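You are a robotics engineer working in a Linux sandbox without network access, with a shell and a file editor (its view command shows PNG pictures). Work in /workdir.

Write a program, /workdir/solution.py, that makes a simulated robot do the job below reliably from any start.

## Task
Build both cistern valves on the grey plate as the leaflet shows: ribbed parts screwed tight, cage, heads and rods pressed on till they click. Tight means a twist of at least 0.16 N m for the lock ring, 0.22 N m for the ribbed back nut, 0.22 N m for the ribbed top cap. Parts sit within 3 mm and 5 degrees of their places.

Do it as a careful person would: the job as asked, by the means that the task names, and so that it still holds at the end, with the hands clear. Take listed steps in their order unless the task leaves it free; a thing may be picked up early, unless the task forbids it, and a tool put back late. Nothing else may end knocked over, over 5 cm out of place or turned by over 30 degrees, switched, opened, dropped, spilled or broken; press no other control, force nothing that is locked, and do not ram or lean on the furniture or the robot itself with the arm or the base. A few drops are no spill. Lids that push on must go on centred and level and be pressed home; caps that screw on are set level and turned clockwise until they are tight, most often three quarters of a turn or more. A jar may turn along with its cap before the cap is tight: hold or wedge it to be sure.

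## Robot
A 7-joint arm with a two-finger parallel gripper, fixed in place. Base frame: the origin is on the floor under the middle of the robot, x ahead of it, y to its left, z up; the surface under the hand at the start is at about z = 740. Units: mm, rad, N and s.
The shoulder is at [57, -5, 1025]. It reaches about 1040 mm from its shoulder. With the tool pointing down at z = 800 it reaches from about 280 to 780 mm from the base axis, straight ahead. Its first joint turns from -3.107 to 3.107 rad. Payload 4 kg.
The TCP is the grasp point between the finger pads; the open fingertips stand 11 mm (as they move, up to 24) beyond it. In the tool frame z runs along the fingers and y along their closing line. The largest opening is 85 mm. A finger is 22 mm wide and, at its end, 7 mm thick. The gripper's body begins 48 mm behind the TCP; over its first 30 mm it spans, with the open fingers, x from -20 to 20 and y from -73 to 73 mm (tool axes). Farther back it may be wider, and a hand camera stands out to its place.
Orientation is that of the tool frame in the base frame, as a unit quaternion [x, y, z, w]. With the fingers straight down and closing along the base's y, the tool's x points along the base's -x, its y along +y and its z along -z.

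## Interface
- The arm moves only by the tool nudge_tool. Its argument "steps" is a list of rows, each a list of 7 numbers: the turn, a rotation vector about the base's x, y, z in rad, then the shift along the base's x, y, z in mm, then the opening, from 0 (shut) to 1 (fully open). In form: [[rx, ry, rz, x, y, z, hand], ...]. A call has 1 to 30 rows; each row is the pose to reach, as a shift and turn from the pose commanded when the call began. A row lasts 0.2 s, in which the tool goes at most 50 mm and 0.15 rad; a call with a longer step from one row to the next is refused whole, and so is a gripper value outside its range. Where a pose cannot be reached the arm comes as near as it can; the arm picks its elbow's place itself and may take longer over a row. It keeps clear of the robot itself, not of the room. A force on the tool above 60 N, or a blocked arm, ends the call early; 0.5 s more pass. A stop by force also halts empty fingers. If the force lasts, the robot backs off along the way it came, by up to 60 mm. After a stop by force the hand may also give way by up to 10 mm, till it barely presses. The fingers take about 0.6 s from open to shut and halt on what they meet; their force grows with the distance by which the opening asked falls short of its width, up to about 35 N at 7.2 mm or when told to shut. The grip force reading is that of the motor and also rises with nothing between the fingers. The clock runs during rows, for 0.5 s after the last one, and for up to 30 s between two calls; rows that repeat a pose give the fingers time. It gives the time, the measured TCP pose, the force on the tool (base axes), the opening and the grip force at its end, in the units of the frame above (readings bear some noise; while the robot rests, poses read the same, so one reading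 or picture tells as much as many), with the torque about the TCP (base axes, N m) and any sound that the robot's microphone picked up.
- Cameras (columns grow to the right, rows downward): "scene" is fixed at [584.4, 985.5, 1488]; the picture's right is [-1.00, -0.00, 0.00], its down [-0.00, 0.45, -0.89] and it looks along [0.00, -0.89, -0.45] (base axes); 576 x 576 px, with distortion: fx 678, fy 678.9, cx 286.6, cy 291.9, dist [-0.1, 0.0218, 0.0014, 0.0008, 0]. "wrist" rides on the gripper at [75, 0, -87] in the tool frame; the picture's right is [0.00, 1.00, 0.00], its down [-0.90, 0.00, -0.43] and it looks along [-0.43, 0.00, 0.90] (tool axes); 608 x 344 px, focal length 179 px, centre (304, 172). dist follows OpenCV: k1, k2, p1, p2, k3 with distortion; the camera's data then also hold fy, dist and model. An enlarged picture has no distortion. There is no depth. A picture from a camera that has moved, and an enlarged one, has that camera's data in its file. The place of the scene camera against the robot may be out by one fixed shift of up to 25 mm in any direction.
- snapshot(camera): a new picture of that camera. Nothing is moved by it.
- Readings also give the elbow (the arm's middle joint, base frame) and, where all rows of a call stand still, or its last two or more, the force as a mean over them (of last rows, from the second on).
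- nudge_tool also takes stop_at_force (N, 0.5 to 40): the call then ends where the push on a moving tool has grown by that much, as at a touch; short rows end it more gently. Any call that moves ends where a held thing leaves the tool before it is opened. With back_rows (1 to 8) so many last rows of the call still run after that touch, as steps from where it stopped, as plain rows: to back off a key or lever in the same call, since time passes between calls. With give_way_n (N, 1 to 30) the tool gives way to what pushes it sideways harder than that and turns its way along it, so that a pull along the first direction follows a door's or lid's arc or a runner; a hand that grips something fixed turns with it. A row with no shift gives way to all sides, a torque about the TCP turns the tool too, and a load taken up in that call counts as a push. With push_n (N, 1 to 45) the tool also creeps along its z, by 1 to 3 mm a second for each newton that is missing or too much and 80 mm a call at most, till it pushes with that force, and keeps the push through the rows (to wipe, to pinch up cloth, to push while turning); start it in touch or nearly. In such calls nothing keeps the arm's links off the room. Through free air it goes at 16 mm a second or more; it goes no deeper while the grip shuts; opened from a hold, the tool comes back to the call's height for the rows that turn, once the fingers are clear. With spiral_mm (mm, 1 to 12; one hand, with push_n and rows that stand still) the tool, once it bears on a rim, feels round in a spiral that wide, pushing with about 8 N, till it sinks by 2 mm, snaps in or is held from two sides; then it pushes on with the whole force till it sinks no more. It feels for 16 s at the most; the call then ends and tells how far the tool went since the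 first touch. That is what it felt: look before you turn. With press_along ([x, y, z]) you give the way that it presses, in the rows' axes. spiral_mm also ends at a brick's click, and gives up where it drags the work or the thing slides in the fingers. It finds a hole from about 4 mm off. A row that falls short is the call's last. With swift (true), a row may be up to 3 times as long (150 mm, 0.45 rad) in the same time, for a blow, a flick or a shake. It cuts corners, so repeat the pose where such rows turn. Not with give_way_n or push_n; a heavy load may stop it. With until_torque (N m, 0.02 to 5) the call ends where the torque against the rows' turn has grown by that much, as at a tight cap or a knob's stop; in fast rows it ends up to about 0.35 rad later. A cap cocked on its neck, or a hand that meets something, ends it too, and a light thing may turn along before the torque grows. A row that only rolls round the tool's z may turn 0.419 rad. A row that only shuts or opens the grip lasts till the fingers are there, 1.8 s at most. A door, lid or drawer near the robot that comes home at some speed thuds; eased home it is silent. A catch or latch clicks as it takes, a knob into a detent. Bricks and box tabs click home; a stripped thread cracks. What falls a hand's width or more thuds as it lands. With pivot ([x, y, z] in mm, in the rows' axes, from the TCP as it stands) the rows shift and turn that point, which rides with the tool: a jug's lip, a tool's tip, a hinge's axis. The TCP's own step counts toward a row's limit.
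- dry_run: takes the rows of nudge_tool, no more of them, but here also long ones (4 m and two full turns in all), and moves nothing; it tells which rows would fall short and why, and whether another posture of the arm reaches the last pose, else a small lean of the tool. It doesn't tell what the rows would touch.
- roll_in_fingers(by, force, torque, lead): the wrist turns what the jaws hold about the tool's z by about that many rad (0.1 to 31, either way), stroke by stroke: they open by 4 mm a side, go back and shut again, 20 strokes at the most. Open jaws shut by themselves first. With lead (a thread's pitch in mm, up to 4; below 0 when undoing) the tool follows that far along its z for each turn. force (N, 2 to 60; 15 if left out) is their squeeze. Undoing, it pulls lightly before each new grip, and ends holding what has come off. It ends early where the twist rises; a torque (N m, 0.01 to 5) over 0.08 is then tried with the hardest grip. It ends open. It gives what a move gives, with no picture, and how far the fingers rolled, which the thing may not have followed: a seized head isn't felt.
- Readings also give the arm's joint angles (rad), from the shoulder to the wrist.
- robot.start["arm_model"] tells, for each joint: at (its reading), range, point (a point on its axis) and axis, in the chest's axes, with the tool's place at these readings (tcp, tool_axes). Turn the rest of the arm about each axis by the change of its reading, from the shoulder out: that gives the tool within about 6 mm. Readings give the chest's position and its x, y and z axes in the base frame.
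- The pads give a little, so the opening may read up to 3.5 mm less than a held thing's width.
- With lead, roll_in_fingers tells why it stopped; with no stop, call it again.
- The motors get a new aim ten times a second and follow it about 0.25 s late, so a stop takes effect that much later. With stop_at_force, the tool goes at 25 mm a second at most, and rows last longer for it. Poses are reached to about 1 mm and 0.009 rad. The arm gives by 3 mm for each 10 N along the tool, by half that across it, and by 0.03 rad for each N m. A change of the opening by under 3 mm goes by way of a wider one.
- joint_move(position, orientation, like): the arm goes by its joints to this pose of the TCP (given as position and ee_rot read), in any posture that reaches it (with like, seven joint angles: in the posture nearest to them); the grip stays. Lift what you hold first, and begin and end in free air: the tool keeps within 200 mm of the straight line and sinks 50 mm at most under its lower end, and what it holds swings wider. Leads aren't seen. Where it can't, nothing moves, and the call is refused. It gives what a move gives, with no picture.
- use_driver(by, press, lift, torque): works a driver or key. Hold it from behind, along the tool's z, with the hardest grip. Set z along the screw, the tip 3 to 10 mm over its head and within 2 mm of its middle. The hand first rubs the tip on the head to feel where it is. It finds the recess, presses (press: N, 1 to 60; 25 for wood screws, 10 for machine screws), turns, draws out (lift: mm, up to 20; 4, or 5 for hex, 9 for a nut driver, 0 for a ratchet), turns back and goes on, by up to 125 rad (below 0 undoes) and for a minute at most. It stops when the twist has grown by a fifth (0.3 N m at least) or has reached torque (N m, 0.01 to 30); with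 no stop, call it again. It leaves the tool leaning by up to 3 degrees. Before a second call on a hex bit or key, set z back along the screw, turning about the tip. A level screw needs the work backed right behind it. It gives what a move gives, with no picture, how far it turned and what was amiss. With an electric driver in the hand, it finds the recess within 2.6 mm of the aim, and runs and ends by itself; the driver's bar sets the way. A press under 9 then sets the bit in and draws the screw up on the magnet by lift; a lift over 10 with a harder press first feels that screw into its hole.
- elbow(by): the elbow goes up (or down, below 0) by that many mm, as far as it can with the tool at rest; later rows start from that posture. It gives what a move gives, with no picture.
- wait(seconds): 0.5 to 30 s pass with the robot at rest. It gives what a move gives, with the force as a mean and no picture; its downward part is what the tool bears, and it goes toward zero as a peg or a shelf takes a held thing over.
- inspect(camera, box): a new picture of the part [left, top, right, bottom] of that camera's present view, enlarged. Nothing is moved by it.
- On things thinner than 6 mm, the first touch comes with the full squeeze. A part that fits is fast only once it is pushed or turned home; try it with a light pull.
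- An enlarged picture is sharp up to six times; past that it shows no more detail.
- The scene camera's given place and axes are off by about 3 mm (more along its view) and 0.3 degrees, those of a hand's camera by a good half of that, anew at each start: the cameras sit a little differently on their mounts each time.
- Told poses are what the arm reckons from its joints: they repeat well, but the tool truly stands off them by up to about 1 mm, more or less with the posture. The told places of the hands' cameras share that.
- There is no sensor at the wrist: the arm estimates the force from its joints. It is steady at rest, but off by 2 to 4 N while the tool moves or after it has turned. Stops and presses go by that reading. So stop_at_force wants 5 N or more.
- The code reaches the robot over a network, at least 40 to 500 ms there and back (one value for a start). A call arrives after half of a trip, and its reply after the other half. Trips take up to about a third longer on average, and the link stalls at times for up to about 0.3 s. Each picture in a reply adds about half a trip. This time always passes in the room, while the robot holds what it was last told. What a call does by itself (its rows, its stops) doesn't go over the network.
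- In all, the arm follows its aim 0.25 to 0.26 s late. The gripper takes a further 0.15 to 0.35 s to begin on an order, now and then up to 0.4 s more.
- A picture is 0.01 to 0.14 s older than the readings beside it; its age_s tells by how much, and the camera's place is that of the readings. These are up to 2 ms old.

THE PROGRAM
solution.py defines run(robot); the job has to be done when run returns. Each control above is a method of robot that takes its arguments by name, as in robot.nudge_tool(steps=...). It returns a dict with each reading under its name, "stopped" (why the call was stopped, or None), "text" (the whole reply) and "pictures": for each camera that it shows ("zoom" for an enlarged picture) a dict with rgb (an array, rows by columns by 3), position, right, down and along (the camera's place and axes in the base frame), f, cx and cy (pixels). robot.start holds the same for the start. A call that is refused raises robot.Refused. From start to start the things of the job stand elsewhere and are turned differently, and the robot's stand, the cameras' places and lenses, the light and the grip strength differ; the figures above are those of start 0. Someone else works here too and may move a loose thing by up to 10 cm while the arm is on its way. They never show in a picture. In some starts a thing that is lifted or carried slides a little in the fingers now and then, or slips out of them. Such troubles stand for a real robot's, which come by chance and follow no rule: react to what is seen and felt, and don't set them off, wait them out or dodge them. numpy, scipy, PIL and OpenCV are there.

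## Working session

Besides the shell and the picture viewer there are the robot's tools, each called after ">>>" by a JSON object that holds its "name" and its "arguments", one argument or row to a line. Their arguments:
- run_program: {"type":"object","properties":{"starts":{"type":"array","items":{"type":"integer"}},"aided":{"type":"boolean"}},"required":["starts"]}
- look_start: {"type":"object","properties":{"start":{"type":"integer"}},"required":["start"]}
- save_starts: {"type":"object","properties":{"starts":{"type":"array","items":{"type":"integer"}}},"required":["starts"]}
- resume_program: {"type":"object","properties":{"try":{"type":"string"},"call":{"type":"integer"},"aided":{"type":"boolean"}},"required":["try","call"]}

Start 0 reads:
time_s: 0.0
position: [298.9, -302.4, 1144.1]
ee_rot: [0.0, 1.0, -0.001, 0.0]
force: [0.0, 0.0, 0.0]
ft_torque: [0.0, 0.0, 0.0]
grip_width: 85.2
grasp_force: 0.2
joint angles: [-0.555, 0.169, 0.44, 1.37, -0.072, 1.616, -2.157]
elbow: [119.0, -43.9, 1439.0]
chest position: [0.2, -0.1, 1024.9]
chest axes: [[1.0, 0.0, 0.0], [0.0, 1.0, 0.0], [0.0, 0.0, 1.0]]
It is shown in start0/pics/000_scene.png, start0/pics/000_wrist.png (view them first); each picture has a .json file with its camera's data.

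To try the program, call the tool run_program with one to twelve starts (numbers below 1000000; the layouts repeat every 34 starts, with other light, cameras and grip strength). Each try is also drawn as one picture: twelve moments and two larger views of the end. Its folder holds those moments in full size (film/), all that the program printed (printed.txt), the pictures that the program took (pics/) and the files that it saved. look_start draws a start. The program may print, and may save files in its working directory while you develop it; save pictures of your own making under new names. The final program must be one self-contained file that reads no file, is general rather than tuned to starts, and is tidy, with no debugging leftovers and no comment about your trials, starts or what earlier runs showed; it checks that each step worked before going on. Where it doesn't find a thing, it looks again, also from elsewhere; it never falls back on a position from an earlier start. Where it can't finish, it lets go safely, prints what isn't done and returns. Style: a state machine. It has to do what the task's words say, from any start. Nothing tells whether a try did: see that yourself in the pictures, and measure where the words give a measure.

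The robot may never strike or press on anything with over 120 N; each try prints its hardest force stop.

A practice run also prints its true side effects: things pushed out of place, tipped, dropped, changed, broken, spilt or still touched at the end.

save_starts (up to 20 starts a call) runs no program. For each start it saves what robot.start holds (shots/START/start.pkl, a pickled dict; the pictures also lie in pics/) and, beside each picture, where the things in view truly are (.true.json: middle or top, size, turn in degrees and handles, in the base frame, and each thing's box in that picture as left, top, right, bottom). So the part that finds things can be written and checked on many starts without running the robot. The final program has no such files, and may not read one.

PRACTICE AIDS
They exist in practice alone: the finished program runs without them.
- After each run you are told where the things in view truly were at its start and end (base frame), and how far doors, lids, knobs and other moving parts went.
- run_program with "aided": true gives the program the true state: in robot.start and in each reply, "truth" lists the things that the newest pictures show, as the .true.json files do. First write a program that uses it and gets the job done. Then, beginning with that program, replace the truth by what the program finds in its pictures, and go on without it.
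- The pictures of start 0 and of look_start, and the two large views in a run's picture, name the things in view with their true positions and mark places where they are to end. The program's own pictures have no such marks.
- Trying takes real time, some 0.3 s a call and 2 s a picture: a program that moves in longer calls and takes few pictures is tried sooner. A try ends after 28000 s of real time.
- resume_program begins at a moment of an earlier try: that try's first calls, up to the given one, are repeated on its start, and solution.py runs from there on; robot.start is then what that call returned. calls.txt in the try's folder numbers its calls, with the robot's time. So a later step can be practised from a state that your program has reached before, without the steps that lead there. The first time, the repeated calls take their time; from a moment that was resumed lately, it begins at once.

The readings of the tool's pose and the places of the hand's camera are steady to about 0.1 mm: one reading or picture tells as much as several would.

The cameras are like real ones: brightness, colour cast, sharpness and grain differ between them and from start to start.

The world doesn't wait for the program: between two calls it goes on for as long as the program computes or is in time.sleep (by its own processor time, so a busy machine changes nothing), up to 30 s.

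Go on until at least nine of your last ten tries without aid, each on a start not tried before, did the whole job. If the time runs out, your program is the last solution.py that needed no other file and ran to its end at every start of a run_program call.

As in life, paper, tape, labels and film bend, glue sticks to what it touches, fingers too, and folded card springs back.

```bash
cd /workdir; ls -laR . | head -50; cat start0/pics/*.json; nproc; python3 -V
```

```text
.:
total 16
drwxr-xr-x  4 agent agent 4096 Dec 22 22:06 .
drwxr-xr-x 22 root  root  4096 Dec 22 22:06 ..
drwxr-xr-x  2 agent agent 4096 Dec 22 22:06 pics
drwxr-xr-x  3 agent agent 4096 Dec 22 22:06 start0

./pics:
total 8
drwxr-xr-x 2 agent agent 4096 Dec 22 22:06 .
drwxr-xr-x 4 agent agent 4096 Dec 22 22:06 ..

./start0:
total 12
drwxr-xr-x 3 agent agent 4096 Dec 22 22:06 .
drwxr-xr-x 4 agent agent 4096 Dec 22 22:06 ..
drwxr-xr-x 2 agent agent 4096 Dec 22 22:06 pics

./start0/pics:
total 700
drwxr-xr-x 2 agent agent   4096 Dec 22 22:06 .
drwxr-xr-x 3 agent agent   4096 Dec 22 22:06 ..
-rw-r--r-- 1 agent agent    268 Jan  1  1970 000_scene.json
-rw-r--r-- 1 agent agent 410874 Jan  1  1970 000_scene.png
-rw-r--r-- 1 agent agent    193 Jan  1  1970 000_wrist.json
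-rw-r--r-- 1 agent agent 286207 Jan  1  1970 000_wrist.png
{"position": [584.4, 985.5, 1488.0], "right": [-1.0, -0.0045, 0.0], "down": [-0.002, 0.4473, -0.8944], "along": [0.0041, -0.8944, -0.4473], "f": 678.0, "cx": 286.6, "cy": 291.9, "fy": 678.9, "dist": [-0.1, 0.0218, 0.0014, 0.0008, 0], "model": "radial", "age_s": 0.118}{"position": [223.3, -302.2, 1231.6], "right": [-0.0002, 1.0, -0.0019], "down": [0.903, 0.0009, 0.4296], "along": [0.4296, -0.0016, -0.903], "f": 179.4, "cx": 304.0, "cy": 172.0, "age_s": 0.05}2
Python 3.13.15
```

View /workdir/start0/pics/000_scene.png

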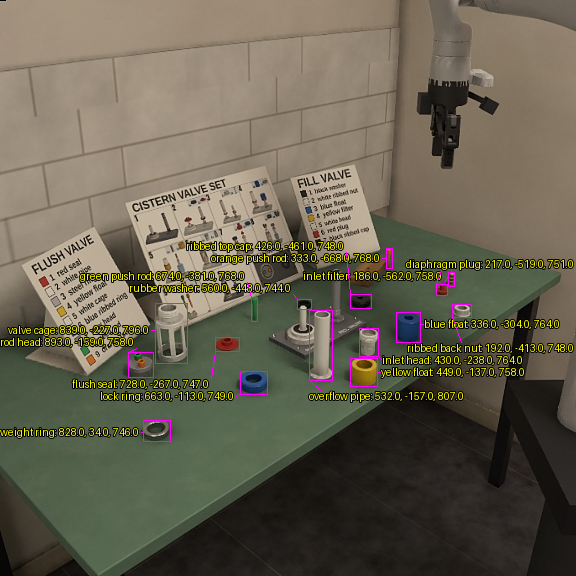

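View /workdir/start0/pics/000_wrist.png

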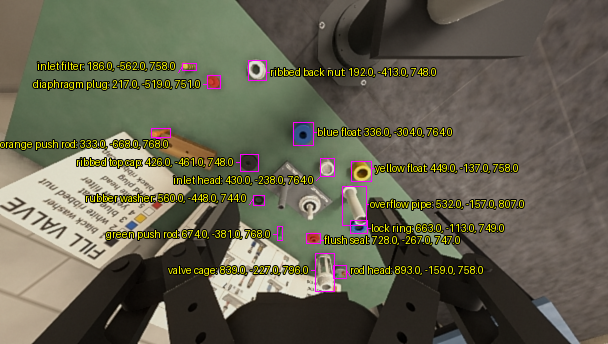

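```bash
cd /workdir; cat > solution.py <<'E'
import numpy as np, json
from PIL import Image
def run(robot):
    s=robot.start
    print({k:v for k,v in s.items() if k not in('pictures',)})
    for i,b in enumerate([[15,220,165,370],[115,150,305,340],[280,155,390,265],[260,260,380,380],[120,185,220,285],[200,160,300,260],[140,230,240,330],[210,215,310,315]]):
        r=robot.inspect(camera='scene',box=b)
        print(r['text'])
        print(r['pictures']['zoom']['rgb'].shape)
E
```

```text
(no output)
```

>>> {"name": "run_program", "arguments": {
  "starts": [0],
  "aided": true
}}

```text
start 0: the program ran to its end; ended at 3 s after 8 calls; force stops 0; side effects: none; picture: runs/001_start0/film.png
truly, at the start (base frame, mm): flush seal middle [728.0, -267.0, 747.0], turned -31.0 degrees; overflow pipe middle [532.0, -157.0, 807.0], turned 49.0 degrees; weight ring middle [828.0, 34.0, 746.0], turned 113.0 degrees; yellow float middle [449.0, -137.0, 758.0], turned 77.0 degrees; rubber washer middle [560.0, -448.0, 744.0], turned -164.0 degrees; blue float middle [336.0, -304.0, 764.0], turned 171.0 degrees; inlet filter middle [186.0, -562.0, 758.0], turned -175.0 degrees; diaphragm plug middle [217.0, -519.0, 751.0], turned -55.0 degrees; valve cage middle [839.0, -227.0, 796.0], turned 45.0 degrees; lock ring middle [663.0, -113.0, 749.0], turned 167.0 degrees; rod head middle [893.0, -159.0, 758.0], turned 116.0 degrees; green push rod middle [674.0, -381.0, 768.0], turned -2.0 degrees; orange push rod middle [333.0, -668.0, 768.0], turned 141.0 degrees; ribbed back nut middle [192.0, -413.0, 748.0], turned 9.0 degrees; inlet head middle [430.0, -238.0, 764.0], turned 70.0 degrees; ribbed top cap middle [426.0, -461.0, 748.0], turned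 -170.0 degrees
truly, at the end (base frame, mm): flush seal middle [728.0, -267.0, 747.0], turned -31.0 degrees; overflow pipe middle [532.0, -157.0, 807.0], turned 49.0 degrees; weight ring middle [828.0, 34.0, 746.0], turned 113.0 degrees; yellow float middle [449.0, -137.0, 758.0], turned 77.0 degrees; rubber washer middle [560.0, -448.0, 744.0], turned -164.0 degrees; blue float middle [336.0, -304.0, 764.0], turned 171.0 degrees; inlet filter middle [186.0, -562.0, 758.0], turned -175.0 degrees; diaphragm plug middle [217.0, -519.0, 751.0], turned -55.0 degrees; valve cage middle [839.0, -227.0, 796.0], turned 45.0 degrees; lock ring middle [663.0, -113.0, 749.0], turned 167.0 degrees; rod head middle [893.0, -159.0, 758.0], turned 116.0 degrees; green push rod middle [674.0, -381.0, 768.0], turned -2.0 degrees; orange push rod middle [333.0, -668.0, 768.0], turned 141.0 degrees; ribbed back nut middle [192.0, -413.0, 748.0], turned 9.0 degrees; inlet head middle [430.0, -238.0, 764.0], turned 70.0 degrees; ribbed top cap middle [426.0, -461.0, 748.0], turned -170.0 degrees
0, -519.0, 751.0], 'size': [28.0, 28.0, 23.0], 'yaw': -55.0, 'tilt': 0, 'foot_top_z': [740.0, 763.0]}, {'name': 'valve cage', 'centre': [839.0, -227.0, 796.0], 'size': [60.0, 60.0, 112.0], 'yaw': 45.0, 'tilt': 0, 'foot_top_z': [740.0, 852.0]}, {'name': 'lock ring', 'centre': [663.0, -113.0, 749.0], 'size': [52.0, 52.0, 19.0], 'yaw': 167.0, 'tilt': 0, 'foot_top_z': [740.0, 759.0]}, {'name': 'rod head', 'centre': [893.0, -159.0, 758.0], 'size': [49.0, 49.0, 36.0], 'yaw': 116.0, 'tilt': 0, 'foot_top_z': [740.0, 776.0]}, {'name': 'green push rod', 'centre': [674.0, -381.0, 768.0], 'size': [14.0, 14.0, 56.0], 'yaw': -2.0, 'tilt': 0, 'foot_top_z': [740.0, 796.0]}, {'name': 'orange push rod', 'centre':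 [333.0, -668.0, 768.0], 'size': [14.0, 14.0, 56.0], 'yaw': 141.0, 'tilt': 0, 'foot_top_z': [740.0, 796.0]}, {'name': 'ribbed back nut', 'centre': [192.0, -413.0, 748.0], 'size': [41.0, 39.0, 16.0], 'yaw': 9.0, 'tilt': 0, 'foot_top_z': [740.0, 756.0]}, {'name': 'inlet head', 'centre': [430.0, -238.0, 764.0], 'size': [37.0, 37.0, 49.0], 'yaw': 70.0, 'tilt': 0, 'foot_top_z': [740.0, 789.0]}, {'name': 'ribbed top cap', 'centre': [426.0, -461.0, 748.0], 'size': [48.0, 48.0, 17.0], 'yaw': -170.0, 'tilt': 0, 'foot_top_z': [740.0, 757.0]}], 'arm_model': {'at': [-0.55432, 0.16895, 0.43912, 1.37008, -0.07103, 1.61565, -2.15793], 'range': [[-3.05433, 3.05433], [-2.19911, 2.19911], [-3.05433, 3.05433], [0.03491, 2.53073], [-3.05433, 3.05433], [-2.04204, 2.04204], [-3.05433, 3.05433]], 'point': [[60.0, 0.0, -128.4], [57.2, -4.6, 0.0], [83.9, -28.6, 207.4], [119.3, -43.7, 414.3], [239.8, -213.7, 423.7], [298.5, -301.7, 428.7], [298.8, -302.0, 261.3]], 'axis': [[0.0, 0.0, 1.0], [0.5264, 0.8503, 0.0], [-0.143, 0.0885, -0.9858], [0.8328, 0.549, -0.0715], [-0.5526, 0.8321, -0.0473], [0.833, 0.5532, -0.0005], [-0.0009, 0.0023, 1.0]], 'slides': [False, False, False, False, False, False, False], 'tcp': [298.9, -302.3, 119.2], 'tool_axes': [[-1.0, 0.0008, -0.0009], [0.0008, 1.0, -0.0023], [0.0009, -0.0023, -1.0]]}}
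3.72 times; it has an f, cx and cy of its own
(576, 576, 3)
3.00 times; it has an f, cx and cy of its own
(576, 576, 3)
5.20 times; it has an f, cx and cy of its own
(576, 576, 3)
4.79 times; it has an f, cx and cy of its own
(576, 576, 3)
5.67 times; it has an f, cx and cy of its own
(576, 576, 3)
5.71 times; it has an f, cx and cy of its own
(576, 576, 3)
5.71 times; it has an f, cx and cy of its own
(576, 576, 3)
5.74 times; it has an f, cx and cy of its own
(576, 576, 3)
```

>>> {"name": "save_starts", "arguments": {
  "starts": [0,1,2,3,4,5,6,7,8,9,10,11,12,13,14,15,16,17,18,19]
}}

```text
shots/0: start.pkl, pics/000_scene.true.json, pics/000_wrist.true.json
shots/1: start.pkl, pics/000_scene.true.json, pics/000_wrist.true.json
shots/2: start.pkl, pics/000_scene.true.json, pics/000_wrist.true.json
shots/3: start.pkl, pics/000_scene.true.json, pics/000_wrist.true.json
shots/4: start.pkl, pics/000_scene.true.json, pics/000_wrist.true.json
shots/5: start.pkl, pics/000_scene.true.json, pics/000_wrist.true.json
shots/6: start.pkl, pics/000_scene.true.json, pics/000_wrist.true.json
shots/7: start.pkl, pics/000_scene.true.json, pics/000_wrist.true.json
shots/8: start.pkl, pics/000_scene.true.json, pics/000_wrist.true.json
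shots/9: start.pkl, pics/000_scene.true.json, pics/000_wrist.true.json
shots/10: start.pkl, pics/000_scene.true.json, pics/000_wrist.true.json
shots/11: start.pkl, pics/000_scene.true.json, pics/000_wrist.true.json
shots/12: start.pkl, pics/000_scene.true.json, pics/000_wrist.true.json
shots/13: start.pkl, pics/000_scene.true.json, pics/000_wrist.true.json
shots/14: start.pkl, pics/000_scene.true.json, pics/000_wrist.true.json
shots/15: start.pkl, pics/000_scene.true.json, pics/000_wrist.true.json
shots/16: start.pkl, pics/000_scene.true.json, pics/000_wrist.true.json
shots/17: start.pkl, pics/000_scene.true.json, pics/000_wrist.true.json
shots/18: start.pkl, pics/000_scene.true.json, pics/000_wrist.true.json
shots/19: start.pkl, pics/000_scene.true.json, pics/000_wrist.true.json
```

```bash
cd /workdir; ls -R runs/001_start0; cat runs/001_start0/printed.txt | head -c 6000; echo; cat shots/0/pics/000_scene.true.json; cat runs/001_start0/calls.txt
```

```text
runs/001_start0:
calls.txt
film
film.png
pics
printed.txt
solution.py

runs/001_start0/film:
00_0s.png
01_0s.png
02_0s.png
03_0s.png
04_0s.png
05_0s.png
06_3s.png
07_3s.png
08_3s.png
09_3s.png
10_3s.png
11_3s.png

runs/001_start0/pics:
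000_scene.json
000_scene.png
000_wrist.json
000_wrist.png
001_zoom.json
001_zoom.png
002_zoom.json
002_zoom.png
003_zoom.json
003_zoom.png
004_zoom.json
004_zoom.png
005_zoom.json
005_zoom.png
006_zoom.json
006_zoom.png
007_zoom.json
007_zoom.png
008_zoom.json
008_zoom.png
{'stopped': None, 'text': 'time_s: 0.0\nposition: [298.9, -302.4, 1144.1]\nee_rot: [0.0, 1.0, -0.001, 0.0]\nforce: [0.0, 0.0, 0.0]\nft_torque: [0.0, 0.0, 0.0]\ngrip_width: 85.2\ngrasp_force: 0.2\njoint angles: [-0.555, 0.169, 0.44, 1.37, -0.072, 1.616, -2.157]\nelbow: [119.0, -43.9, 1439.0]\nchest position: [0.2, -0.1, 1024.9]\nchest axes: [[1.0, 0.0, 0.0], [0.0, 1.0, 0.0], [0.0, 0.0, 1.0]]', 'time_s': 0.0, 'position': [298.9, -302.4, 1144.1], 'ee_rot': [0.0, 1.0, -0.001, 0.0], 'force': [0.0, 0.0, 0.0], 'ft_torque': [0.0, 0.0, 0.0], 'grip_width': 85.2, 'grasp_force': 0.2, 'joint angles': [-0.555, 0.169, 0.44, 1.37, -0.072, 1.616, -2.157], 'elbow': [119.0, -43.9, 1439.0], 'chest position': [0.2, -0.1, 1024.9], 'chest axes': [[1.0, 0.0, 0.0], [0.0, 1.0, 0.0], [0.0, 0.0, 1.0]], 'truth': [{'name': 'flush seal', 'centre': [728.0, -267.0, 747.0], 'size': [50.0, 48.0, 14.0], 'yaw': -31.0, 'tilt': 0, 'foot_top_z': [740.0, 754.0]}, {'name': 'overflow pipe', 'centre': [532.0, -157.0, 807.0], 'size': [46.0, 44.0, 135.0], 'yaw': 49.0, 'tilt': 0, 'foot_top_z': [740.0, 875.0]}, {'name': 'weight ring', 'centre': [828.0, 34.0, 746.0], 'size': [46.0, 44.0, 12.0], 'yaw': 113.0, 'tilt': 0, 'foot_top_z': [740.0, 752.0]}, {'name': 'yellow float', 'centre': [449.0, -137.0, 758.0], 'size': [49.0, 47.0, 36.0], 'yaw': 77.0, 'tilt': 0, 'foot_top_z': [740.0, 776.0]}, {'name': 'rubber washer', 'centre': [560.0, -448.0, 744.0], 'size': [34.0, 32.0, 9.0], 'yaw': -164.0, 'tilt': 0, 'foot_top_z': [740.0, 749.0]}, {'name': 'blue float',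 'centre': [336.0, -304.0, 764.0], 'size': [50.0, 48.0, 48.0], 'yaw': 171.0, 'tilt': 0, 'foot_top_z': [740.0, 788.0]}, {'name': 'inlet filter', 'centre': [186.0, -562.0, 758.0], 'size': [11.0, 11.0, 37.0], 'yaw': -175.0, 'tilt': 0, 'foot_top_z': [740.0, 777.0]}, {'name': 'diaphragm plug', 'centre': [217.0, -519.0, 751.0], 'size': [28.0, 28.0, 23.0], 'yaw': -55.0, 'tilt': 0, 'foot_top_z': [740.0, 763.0]}, {'name': 'valve cage', 'centre': [839.0, -227.0, 796.0], 'size': [60.0, 60.0, 112.0], 'yaw': 45.0, 'tilt': 0, 'foot_top_z': [740.0, 852.0]}, {'name': 'lock ring', 'centre': [663.0, -113.0, 749.0], 'size': [52.0, 52.0, 19.0], 'yaw': 167.0, 'tilt': 0, 'foot_top_z': [740.0, 759.0]}, {'name': 'rod head', 'centre': [893.0, -159.0, 758.0], 'size': [49.0, 49.0, 36.0], 'yaw': 116.0, 'tilt': 0, 'foot_top_z': [740.0, 776.0]}, {'name': 'green push rod', 'centre': [674.0, -381.0, 768.0], 'size': [14.0, 14.0, 56.0], 'yaw': -2.0, 'tilt': 0, 'foot_top_z': [740.0, 796.0]}, {'name': 'orange push rod', 'centre': [333.0, -668.0, 768.0], 'size': [14.0, 14.0, 56.0], 'yaw': 141.0, 'tilt': 0, 'foot_top_z': [740.0, 796.0]}, {'name': 'ribbed back nut', 'centre': [192.0, -413.0, 748.0], 'size': [41.0, 39.0, 16.0], 'yaw': 9.0, 'tilt': 0, 'foot_top_z': [740.0, 756.0]}, {'name': 'inlet head', 'centre': [430.0, -238.0, 764.0], 'size': [37.0, 37.0, 49.0], 'yaw': 70.0, 'tilt': 0, 'foot_top_z': [740.0, 789.0]}, {'name': 'ribbed top cap', 'centre': [426.0, -461.0, 748.0], 'size': [48.0, 48.0, 17.0], 'yaw': -170.0, 'tilt': 0, 'foot_top_z': [740.0, 757.0]}], 'arm_model': {'at': [-0.55432, 0.16895, 0.43912, 1.37008, -0.07103, 1.61565, -2.15793], 'range': [[-3.05433, 3.05433], [-2.19911, 2.19911], [-3.05433, 3.05433], [0.03491, 2.53073], [-3.05433, 3.05433], [-2.04204, 2.04204], [-3.05433, 3.05433]], 'point':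 [[60.0, 0.0, -128.4], [57.2, -4.6, 0.0], [83.9, -28.6, 207.4], [119.3, -43.7, 414.3], [239.8, -213.7, 423.7], [298.5, -301.7, 428.7], [298.8, -302.0, 261.3]], 'axis': [[0.0, 0.0, 1.0], [0.5264, 0.8503, 0.0], [-0.143, 0.0885, -0.9858], [0.8328, 0.549, -0.0715], [-0.5526, 0.8321, -0.0473], [0.833, 0.5532, -0.0005], [-0.0009, 0.0023, 1.0]], 'slides': [False, False, False, False, False, False, False], 'tcp': [298.9, -302.3, 119.2], 'tool_axes': [[-1.0, 0.0008, -0.0009], [0.0008, 1.0, -0.0023], [0.0009, -0.0023, -1.0]]}}
3.72 times; it has an f, cx and cy of its own
(576, 576, 3)
3.00 times; it has an f, cx and cy of its own
(576, 576, 3)
5.20 times; it has an f, cx and cy of its own
(576, 576, 3)
4.79 times; it has an f, cx and cy of its own
(576, 576, 3)
5.67 times; it has an f, cx and cy of its own
(576, 576, 3)
5.71 times; it has an f, cx and cy of its own
(576, 576, 3)
5.71 times; it has an f, cx and cy of its own
(576, 576, 3)
5.74 times; it has an f, cx and cy of its own
(576, 576, 3)

{"time_s": 0.0, "things": [{"name": "flush seal", "centre": [728.0, -267.0, 747.0], "size": [50.0, 48.0, 14.0], "yaw": -31.0, "tilt": 0, "foot_top_z": [740.0, 754.0], "box": [215, 337, 239, 351]}, {"name": "overflow pipe", "centre": [532.0, -157.0, 807.0], "size": [46.0, 44.0, 135.0], "yaw": 49.0, "tilt": 0, "foot_top_z": [740.0, 875.0], "box": [309, 310, 332, 380]}, {"name": "weight ring", "centre": [828.0, 34.0, 746.0], "size": [46.0, 44.0, 12.0], "yaw": 113.0, "tilt": 0, "foot_top_z": [740.0, 752.0], "box": [143, 420, 170, 441]}, {"name": "yellow float", "centre": [449.0, -137.0, 758.0], "size": [49.0, 47.0, 36.0], "yaw": 77.0, "tilt": 0, "foot_top_z": [740.0, 776.0], "box": [350, 358, 377, 386]}, {"name": "rubber washer", "centre": [560.0, -448.0, 744.0], "size": [34.0, 32.0, 9.0],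 "yaw": -164.0, "tilt": 0, "foot_top_z": [740.0, 749.0], "box": [297, 299, 311, 309]}, {"name": "blue float", "centre": [336.0, -304.0, 764.0], "size": [50.0, 48.0, 48.0], "yaw": 171.0, "tilt": 0, "foot_top_z": [740.0, 788.0], "box": [396, 312, 420, 342]}, {"name": "inlet filter", "centre": [186.0, -562.0, 758.0], "size": [11.0, 11.0, 37.0], "yaw": -175.0, "tilt": 0, "foot_top_z": [740.0, 777.0], "box": [448, 272, 454, 286]}, {"name": "diaphragm plug", "centre": [217.0, -519.0, 751.0], "size": [28.0, 28.0, 23.0], "yaw": -55.0, "tilt": 0, "foot_top_z": [740.0, 763.0], "box": [436, 284, 447, 295]}, {"name": "valve cage", "centre": [839.0, -227.0, 796.0], "size": [60.0, 60.0, 112.0], "yaw": 45.0, "tilt": 0, "foot_top_z": [740.0, 852.0], "box": [155, 303, 187, 363]}, {"name": "lock ring", "centre": [663.0, -113.0, 749.0], "size": [52.0, 52.0, 19.0], "yaw": 167.0, "tilt": 0, "foot_top_z": [740.0, 759.0], "box": [240, 371, 267, 394]}, {"name": "rod head", "centre": [893.0, -159.0, 758.0], "size": [49.0, 49.0, 36.0], "yaw": 116.0, "tilt": 0, "foot_top_z": [740.0, 776.0], "box": [128, 352, 153, 377]}, {"name": "green push rod", "centre": [674.0, -381.0, 768.0], "size": [14.0, 14.0, 56.0], "yaw": -2.0, "tilt": 0, "foot_top_z": [740.0, 796.0], "box": [251, 297, 257, 321]}, {"name": "orange push rod", "centre": [333.0, -668.0, 768.0], "size": [14.0, 14.0, 56.0], "yaw": 141.0, "tilt": 0, "foot_top_z": [740.0, 796.0], "box": [386, 248, 392, 268]}, {"name": "ribbed back nut", "centre": [192.0, -413.0, 748.0], "size": [41.0, 39.0, 16.0], "yaw": 9.0, "tilt": 0, "foot_top_z": [740.0, 756.0], "box": [452, 304, 471, 317]}, {"name": "inlet head", "centre": [430.0, -238.0, 764.0], "size": [37.0, 37.0, 49.0], "yaw": 70.0, "tilt": 0, "foot_top_z": [740.0, 789.0], "box": [359, 328, 378, 356]},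 {"name": "ribbed top cap", "centre": [426.0, -461.0, 748.0], "size": [48.0, 48.0, 17.0], "yaw": -170.0, "tilt": 0, "foot_top_z": [740.0, 757.0], "box": [350, 294, 371, 308]}]}1 0.1 s inspect
2 0.5 s inspect
3 0.8 s inspect
4 1.2 s inspect
5 1.5 s inspect
6 1.9 s inspect
7 2.2 s inspect
8 2.6 s inspect
```

View /workdir/runs/001_start0/pics/001_zoom.png

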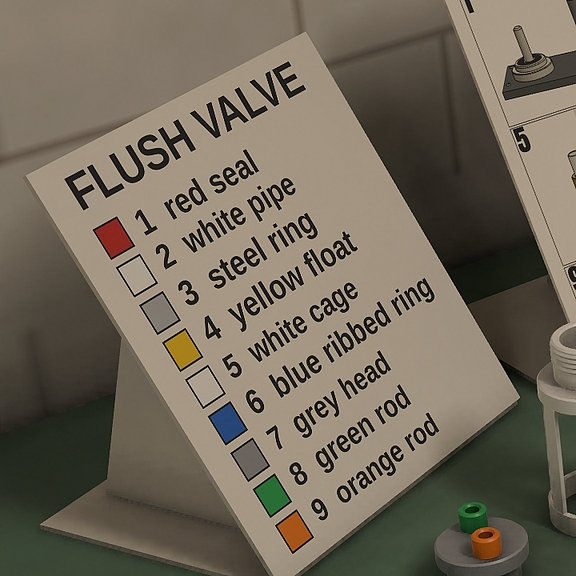

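View /workdir/runs/001_start0/pics/002_zoom.png

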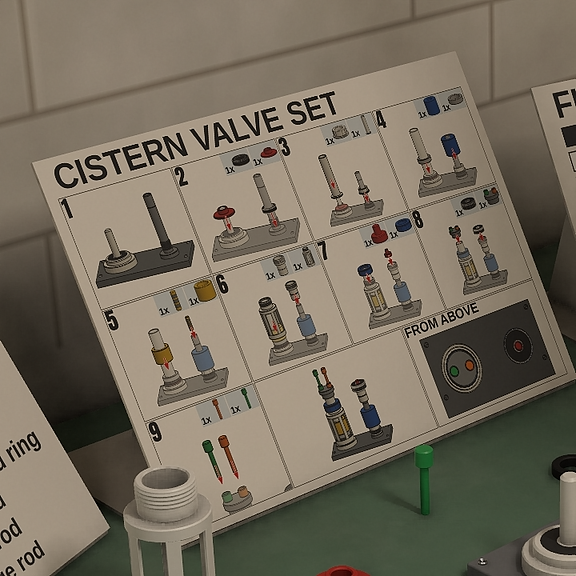

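View /workdir/runs/001_start0/pics/003_zoom.png

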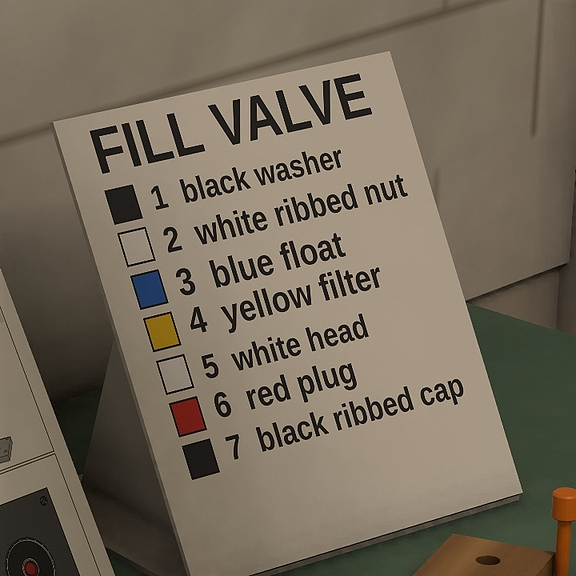

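View /workdir/runs/001_start0/pics/004_zoom.png

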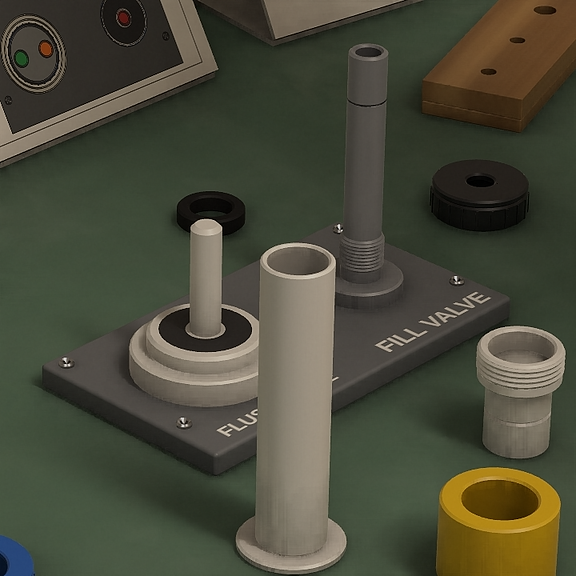

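View /workdir/runs/001_start0/film.png

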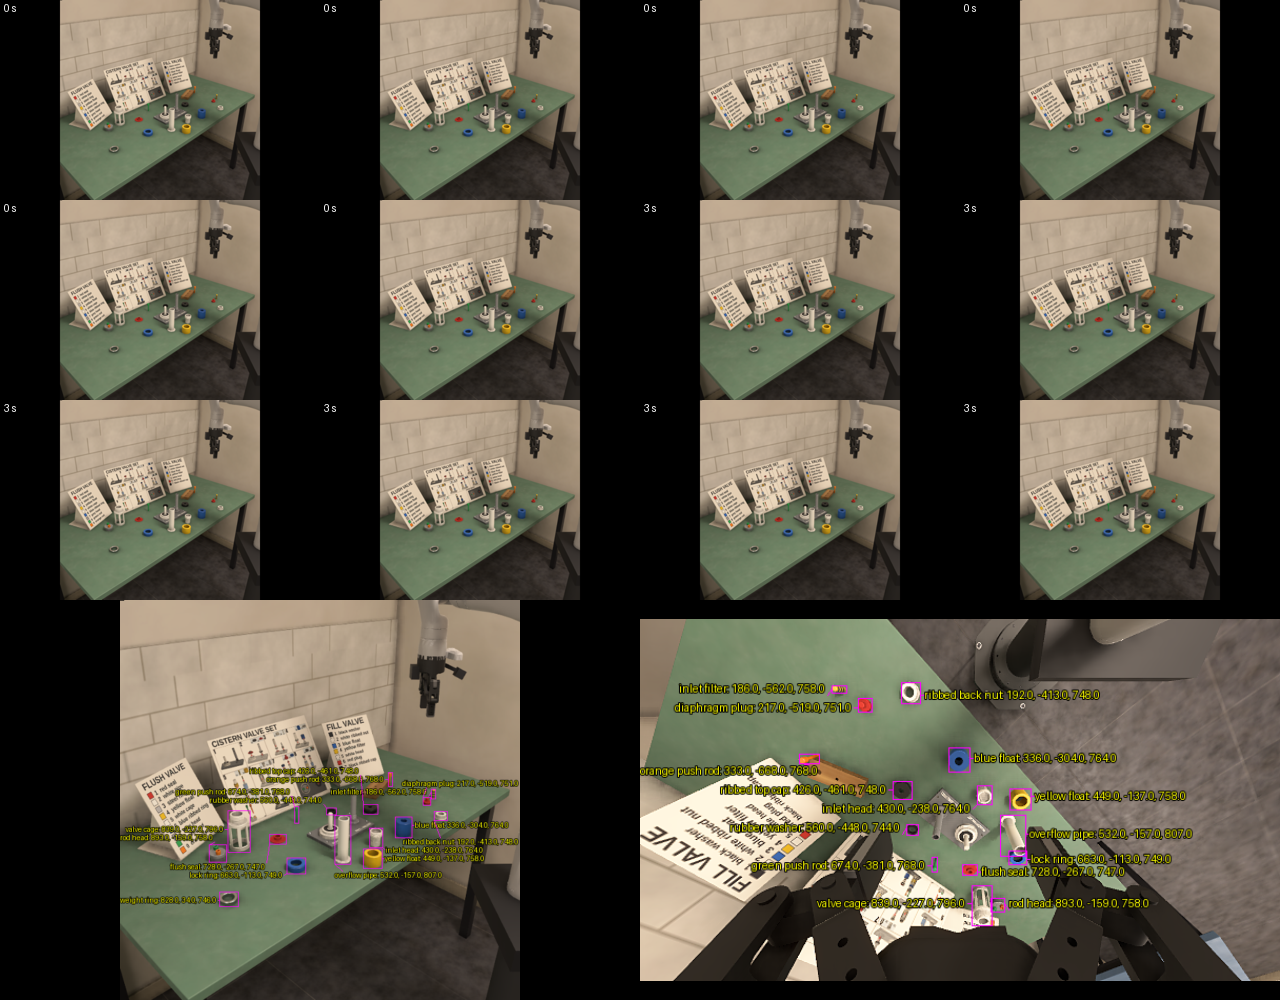

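```bash
cd /workdir; mkdir -p tmp; cat > tmp/mont.py <<'E'
import sys
from PIL import Image
def mont(fs,out,cols=2,scale=1.0):
    ims=[Image.open(f).convert('RGB') for f in fs]
    ims=[i.resize((int(i.width*scale),int(i.height*scale)),Image.LANCZOS) for i in ims]
    w=max(i.width for i in ims);h=max(i.height for i in ims)
    rows=(len(ims)+cols-1)//cols
    M=Image.new('RGB',(w*cols,h*rows))
    for k,i in enumerate(ims): M.paste(i,((k%cols)*w,(k//cols)*h))
    M.save(out)
if __name__=='__main__':
    mont(sys.argv[4:],sys.argv[1],int(sys.argv[2]),float(sys.argv[3]))
E
python3 tmp/mont.py tmp/a.png 2 1 runs/001_start0/pics/00[5-8]_zoom.png
python3 tmp/mont.py tmp/b.png 3 1 shots/[1-6]/pics/000_scene.png
python3 - <<'E'
import pickle,json,numpy as np
for s in range(20):
    d=pickle.load(open(f'shots/{s}/start.pkl','rb'))
    t={}
    for c in('scene','wrist'):
        for x in json.load(open(f'shots/{s}/pics/000_{c}.true.json'))['things']: t[x['name']]=x
    P=np.array([x['centre'] for x in t.values()])
    r=np.hypot(P[:,0],P[:,1])
    sc=d['pictures']['scene']
    print(s,d['position'],d['ee_rot'],d['chest position'],len(t),'r',r.min().round(),r.max().round(),set(x['foot_top_z'][0] for x in t.values()),set(x['tilt'] for x in t.values()),sc['position'],np.round(sc['along'],2),sc['f'],d['pictures']['wrist']['f'])
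E
```

```text
0 [298.9, -302.4, 1144.1] [0.0, 1.0, -0.001, 0.0] [0.2, -0.1, 1024.9] 16 r 453.0 907.0 {740.0} {0} [ 584.4  985.5 1488. ] [ 0.   -0.89 -0.45] 678.0 179.4
1 [226.6, 400.3, 1040.0] [0.0, 1.0, 0.001, 0.0] [-0.0, 0.1, 1024.7] 16 r 455.0 859.0 {740.0} {0} [-658.1  425.1 1311.6] [ 0.9   0.14 -0.41] 496.3 179.4
2 [456.1, 63.3, 1040.4] [0.0, 1.0, -0.002, 0.002] [-0.1, -0.1, 1024.7] 16 r 397.0 824.0 {740.0} {0} [ 229.4 -637.7 1443.3] [ 0.38  0.49 -0.79] 331.8 179.4
3 [433.7, -153.5, 1109.2] [0.0, 1.0, 0.0, 0.0] [-0.1, -0.1, 1024.7] 16 r 356.0 855.0 {740.0} {0} [ 658.  1167.1 1287.1] [-0.   -0.96 -0.28] 642.3 179.4
4 [390.1, -244.0, 1122.8] [0.0, 1.0, -0.001, 0.0] [-0.1, 0.1, 1024.9] 16 r 388.0 803.0 {740.0} {0} [  62.8 -641.8 1283.1] [ 0.51  0.33 -0.8 ] 222.2 179.4
5 [299.9, -321.9, 1067.2] [-0.001, 1.0, 0.001, 0.0] [0.2, -0.3, 1024.6] 16 r 469.0 823.0 {740.0} {0} [-514.9 -233.7 1203.5] [ 0.92 -0.18 -0.35] 454.3 179.4
6 [276.4, -367.9, 1066.7] [0.0, 1.0, 0.0, 0.0] [0.0, 0.2, 1024.9] 16 r 389.0 760.0 {740.0} {0} [ 693.   637.9 1288.4] [-0.08 -0.9  -0.43] 467.3 179.4
7 [436.2, -324.0, 1048.1] [-0.001, 1.0, -0.001, 0.0] [-0.1, 0.2, 1024.8] 16 r 421.0 897.0 {740.0} {0} [ 718.4 1103.9 1228.1] [-0.05 -0.97 -0.24] 586.6 179.4
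8 [454.8, 69.3, 1096.9] [0.0, 1.0, 0.0, 0.001] [0.1, -0.1, 1024.8] 16 r 359.0 794.0 {740.0} {0} [-356.5 -283.7 1343.7] [ 0.87  0.07 -0.49] 432.7 179.4
9 [310.8, -331.8, 1074.8] [0.0, 1.0, 0.0, 0.0] [-0.0, 0.0, 1024.9] 16 r 459.0 841.0 {740.0} {0} [ 664.2  708.9 1331.5] [ 0.06 -0.89 -0.46] 503.0 179.4
10 [255.6, -276.0, 1145.9] [0.0, 1.0, 0.0, 0.0] [0.1, -0.0, 1024.9] 16 r 377.0 833.0 {740.0, 735.0} {0, 57} [ 383.5  703.5 1288.3] [ 0.15 -0.9  -0.42] 503.2 179.4
11 [500.8, -90.4, 1060.7] [0.001, 1.0, 0.0, 0.001] [0.0, 0.0, 1024.7] 16 r 514.0 827.0 {740.0} {0} [ 906.7  883.5 1335.2] [-0.24 -0.91 -0.35] 612.0 179.4
12 [495.9, -71.7, 1038.4] [0.001, 1.0, 0.001, 0.0] [-0.0, 0.1, 1024.8] 16 r 470.0 886.0 {740.0} {0} [ 689.2  918.3 1397.7] [-0.05 -0.92 -0.39] 694.1 179.4
13 [169.4, 335.8, 1147.0] [0.0, 1.0, 0.0, 0.0] [-0.1, 0.1, 1024.6] 16 r 434.0 849.0 {740.0} {0} [-486.4  365.2 1322.2] [ 0.87  0.06 -0.49] 546.7 179.4
14 [125.0, 443.1, 1044.4] [-0.001, 1.0, 0.001, 0.0] [-0.0, 0.1, 1024.8] 16 r 419.0 843.0 {740.0} {0} [-449.6  320.  1221. ] [ 0.93  0.02 -0.36] 466.5 179.4
15 [435.0, -148.1, 1098.5] [0.0, 1.0, 0.0, 0.0] [-0.1, -0.0, 1024.8] 16 r 399.0 925.0 {740.0} {0} [ 505.6  810.9 1338. ] [ 0.11 -0.9  -0.43] 504.3 179.4
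16 [293.4, -368.8, 1048.4] [0.0, 1.0, 0.0, 0.0] [0.0, -0.0, 1025.0] 16 r 387.0 881.0 {740.0} {0} [-475.4 -324.1 1347.5] [ 0.89 -0.07 -0.45] 503.9 179.4
17 [457.3, 51.6, 1077.1] [0.0, 1.0, -0.001, 0.001] [-0.2, -0.0, 1024.7] 16 r 406.0 935.0 {740.0} {0} [ 751.9 1021.8 1336.8] [-0.08 -0.94 -0.33] 628.9 179.4
18 [197.8, 415.1, 1047.2] [0.0, 1.0, 0.0, 0.0] [0.0, -0.1, 1024.7] 16 r 431.0 865.0 {740.0} {0} [-563.3  535.3 1276.5] [ 0.91 -0.1  -0.4 ] 468.7 179.4
19 [450.5, -92.6, 1110.1] [0.0, 1.0, 0.0, 0.0] [0.0, 0.2, 1024.8] 16 r 444.0 897.0 {740.0} {0} [  56.  -635.  1443.9] [ 0.24  0.6  -0.76] 255.9 179.4
```

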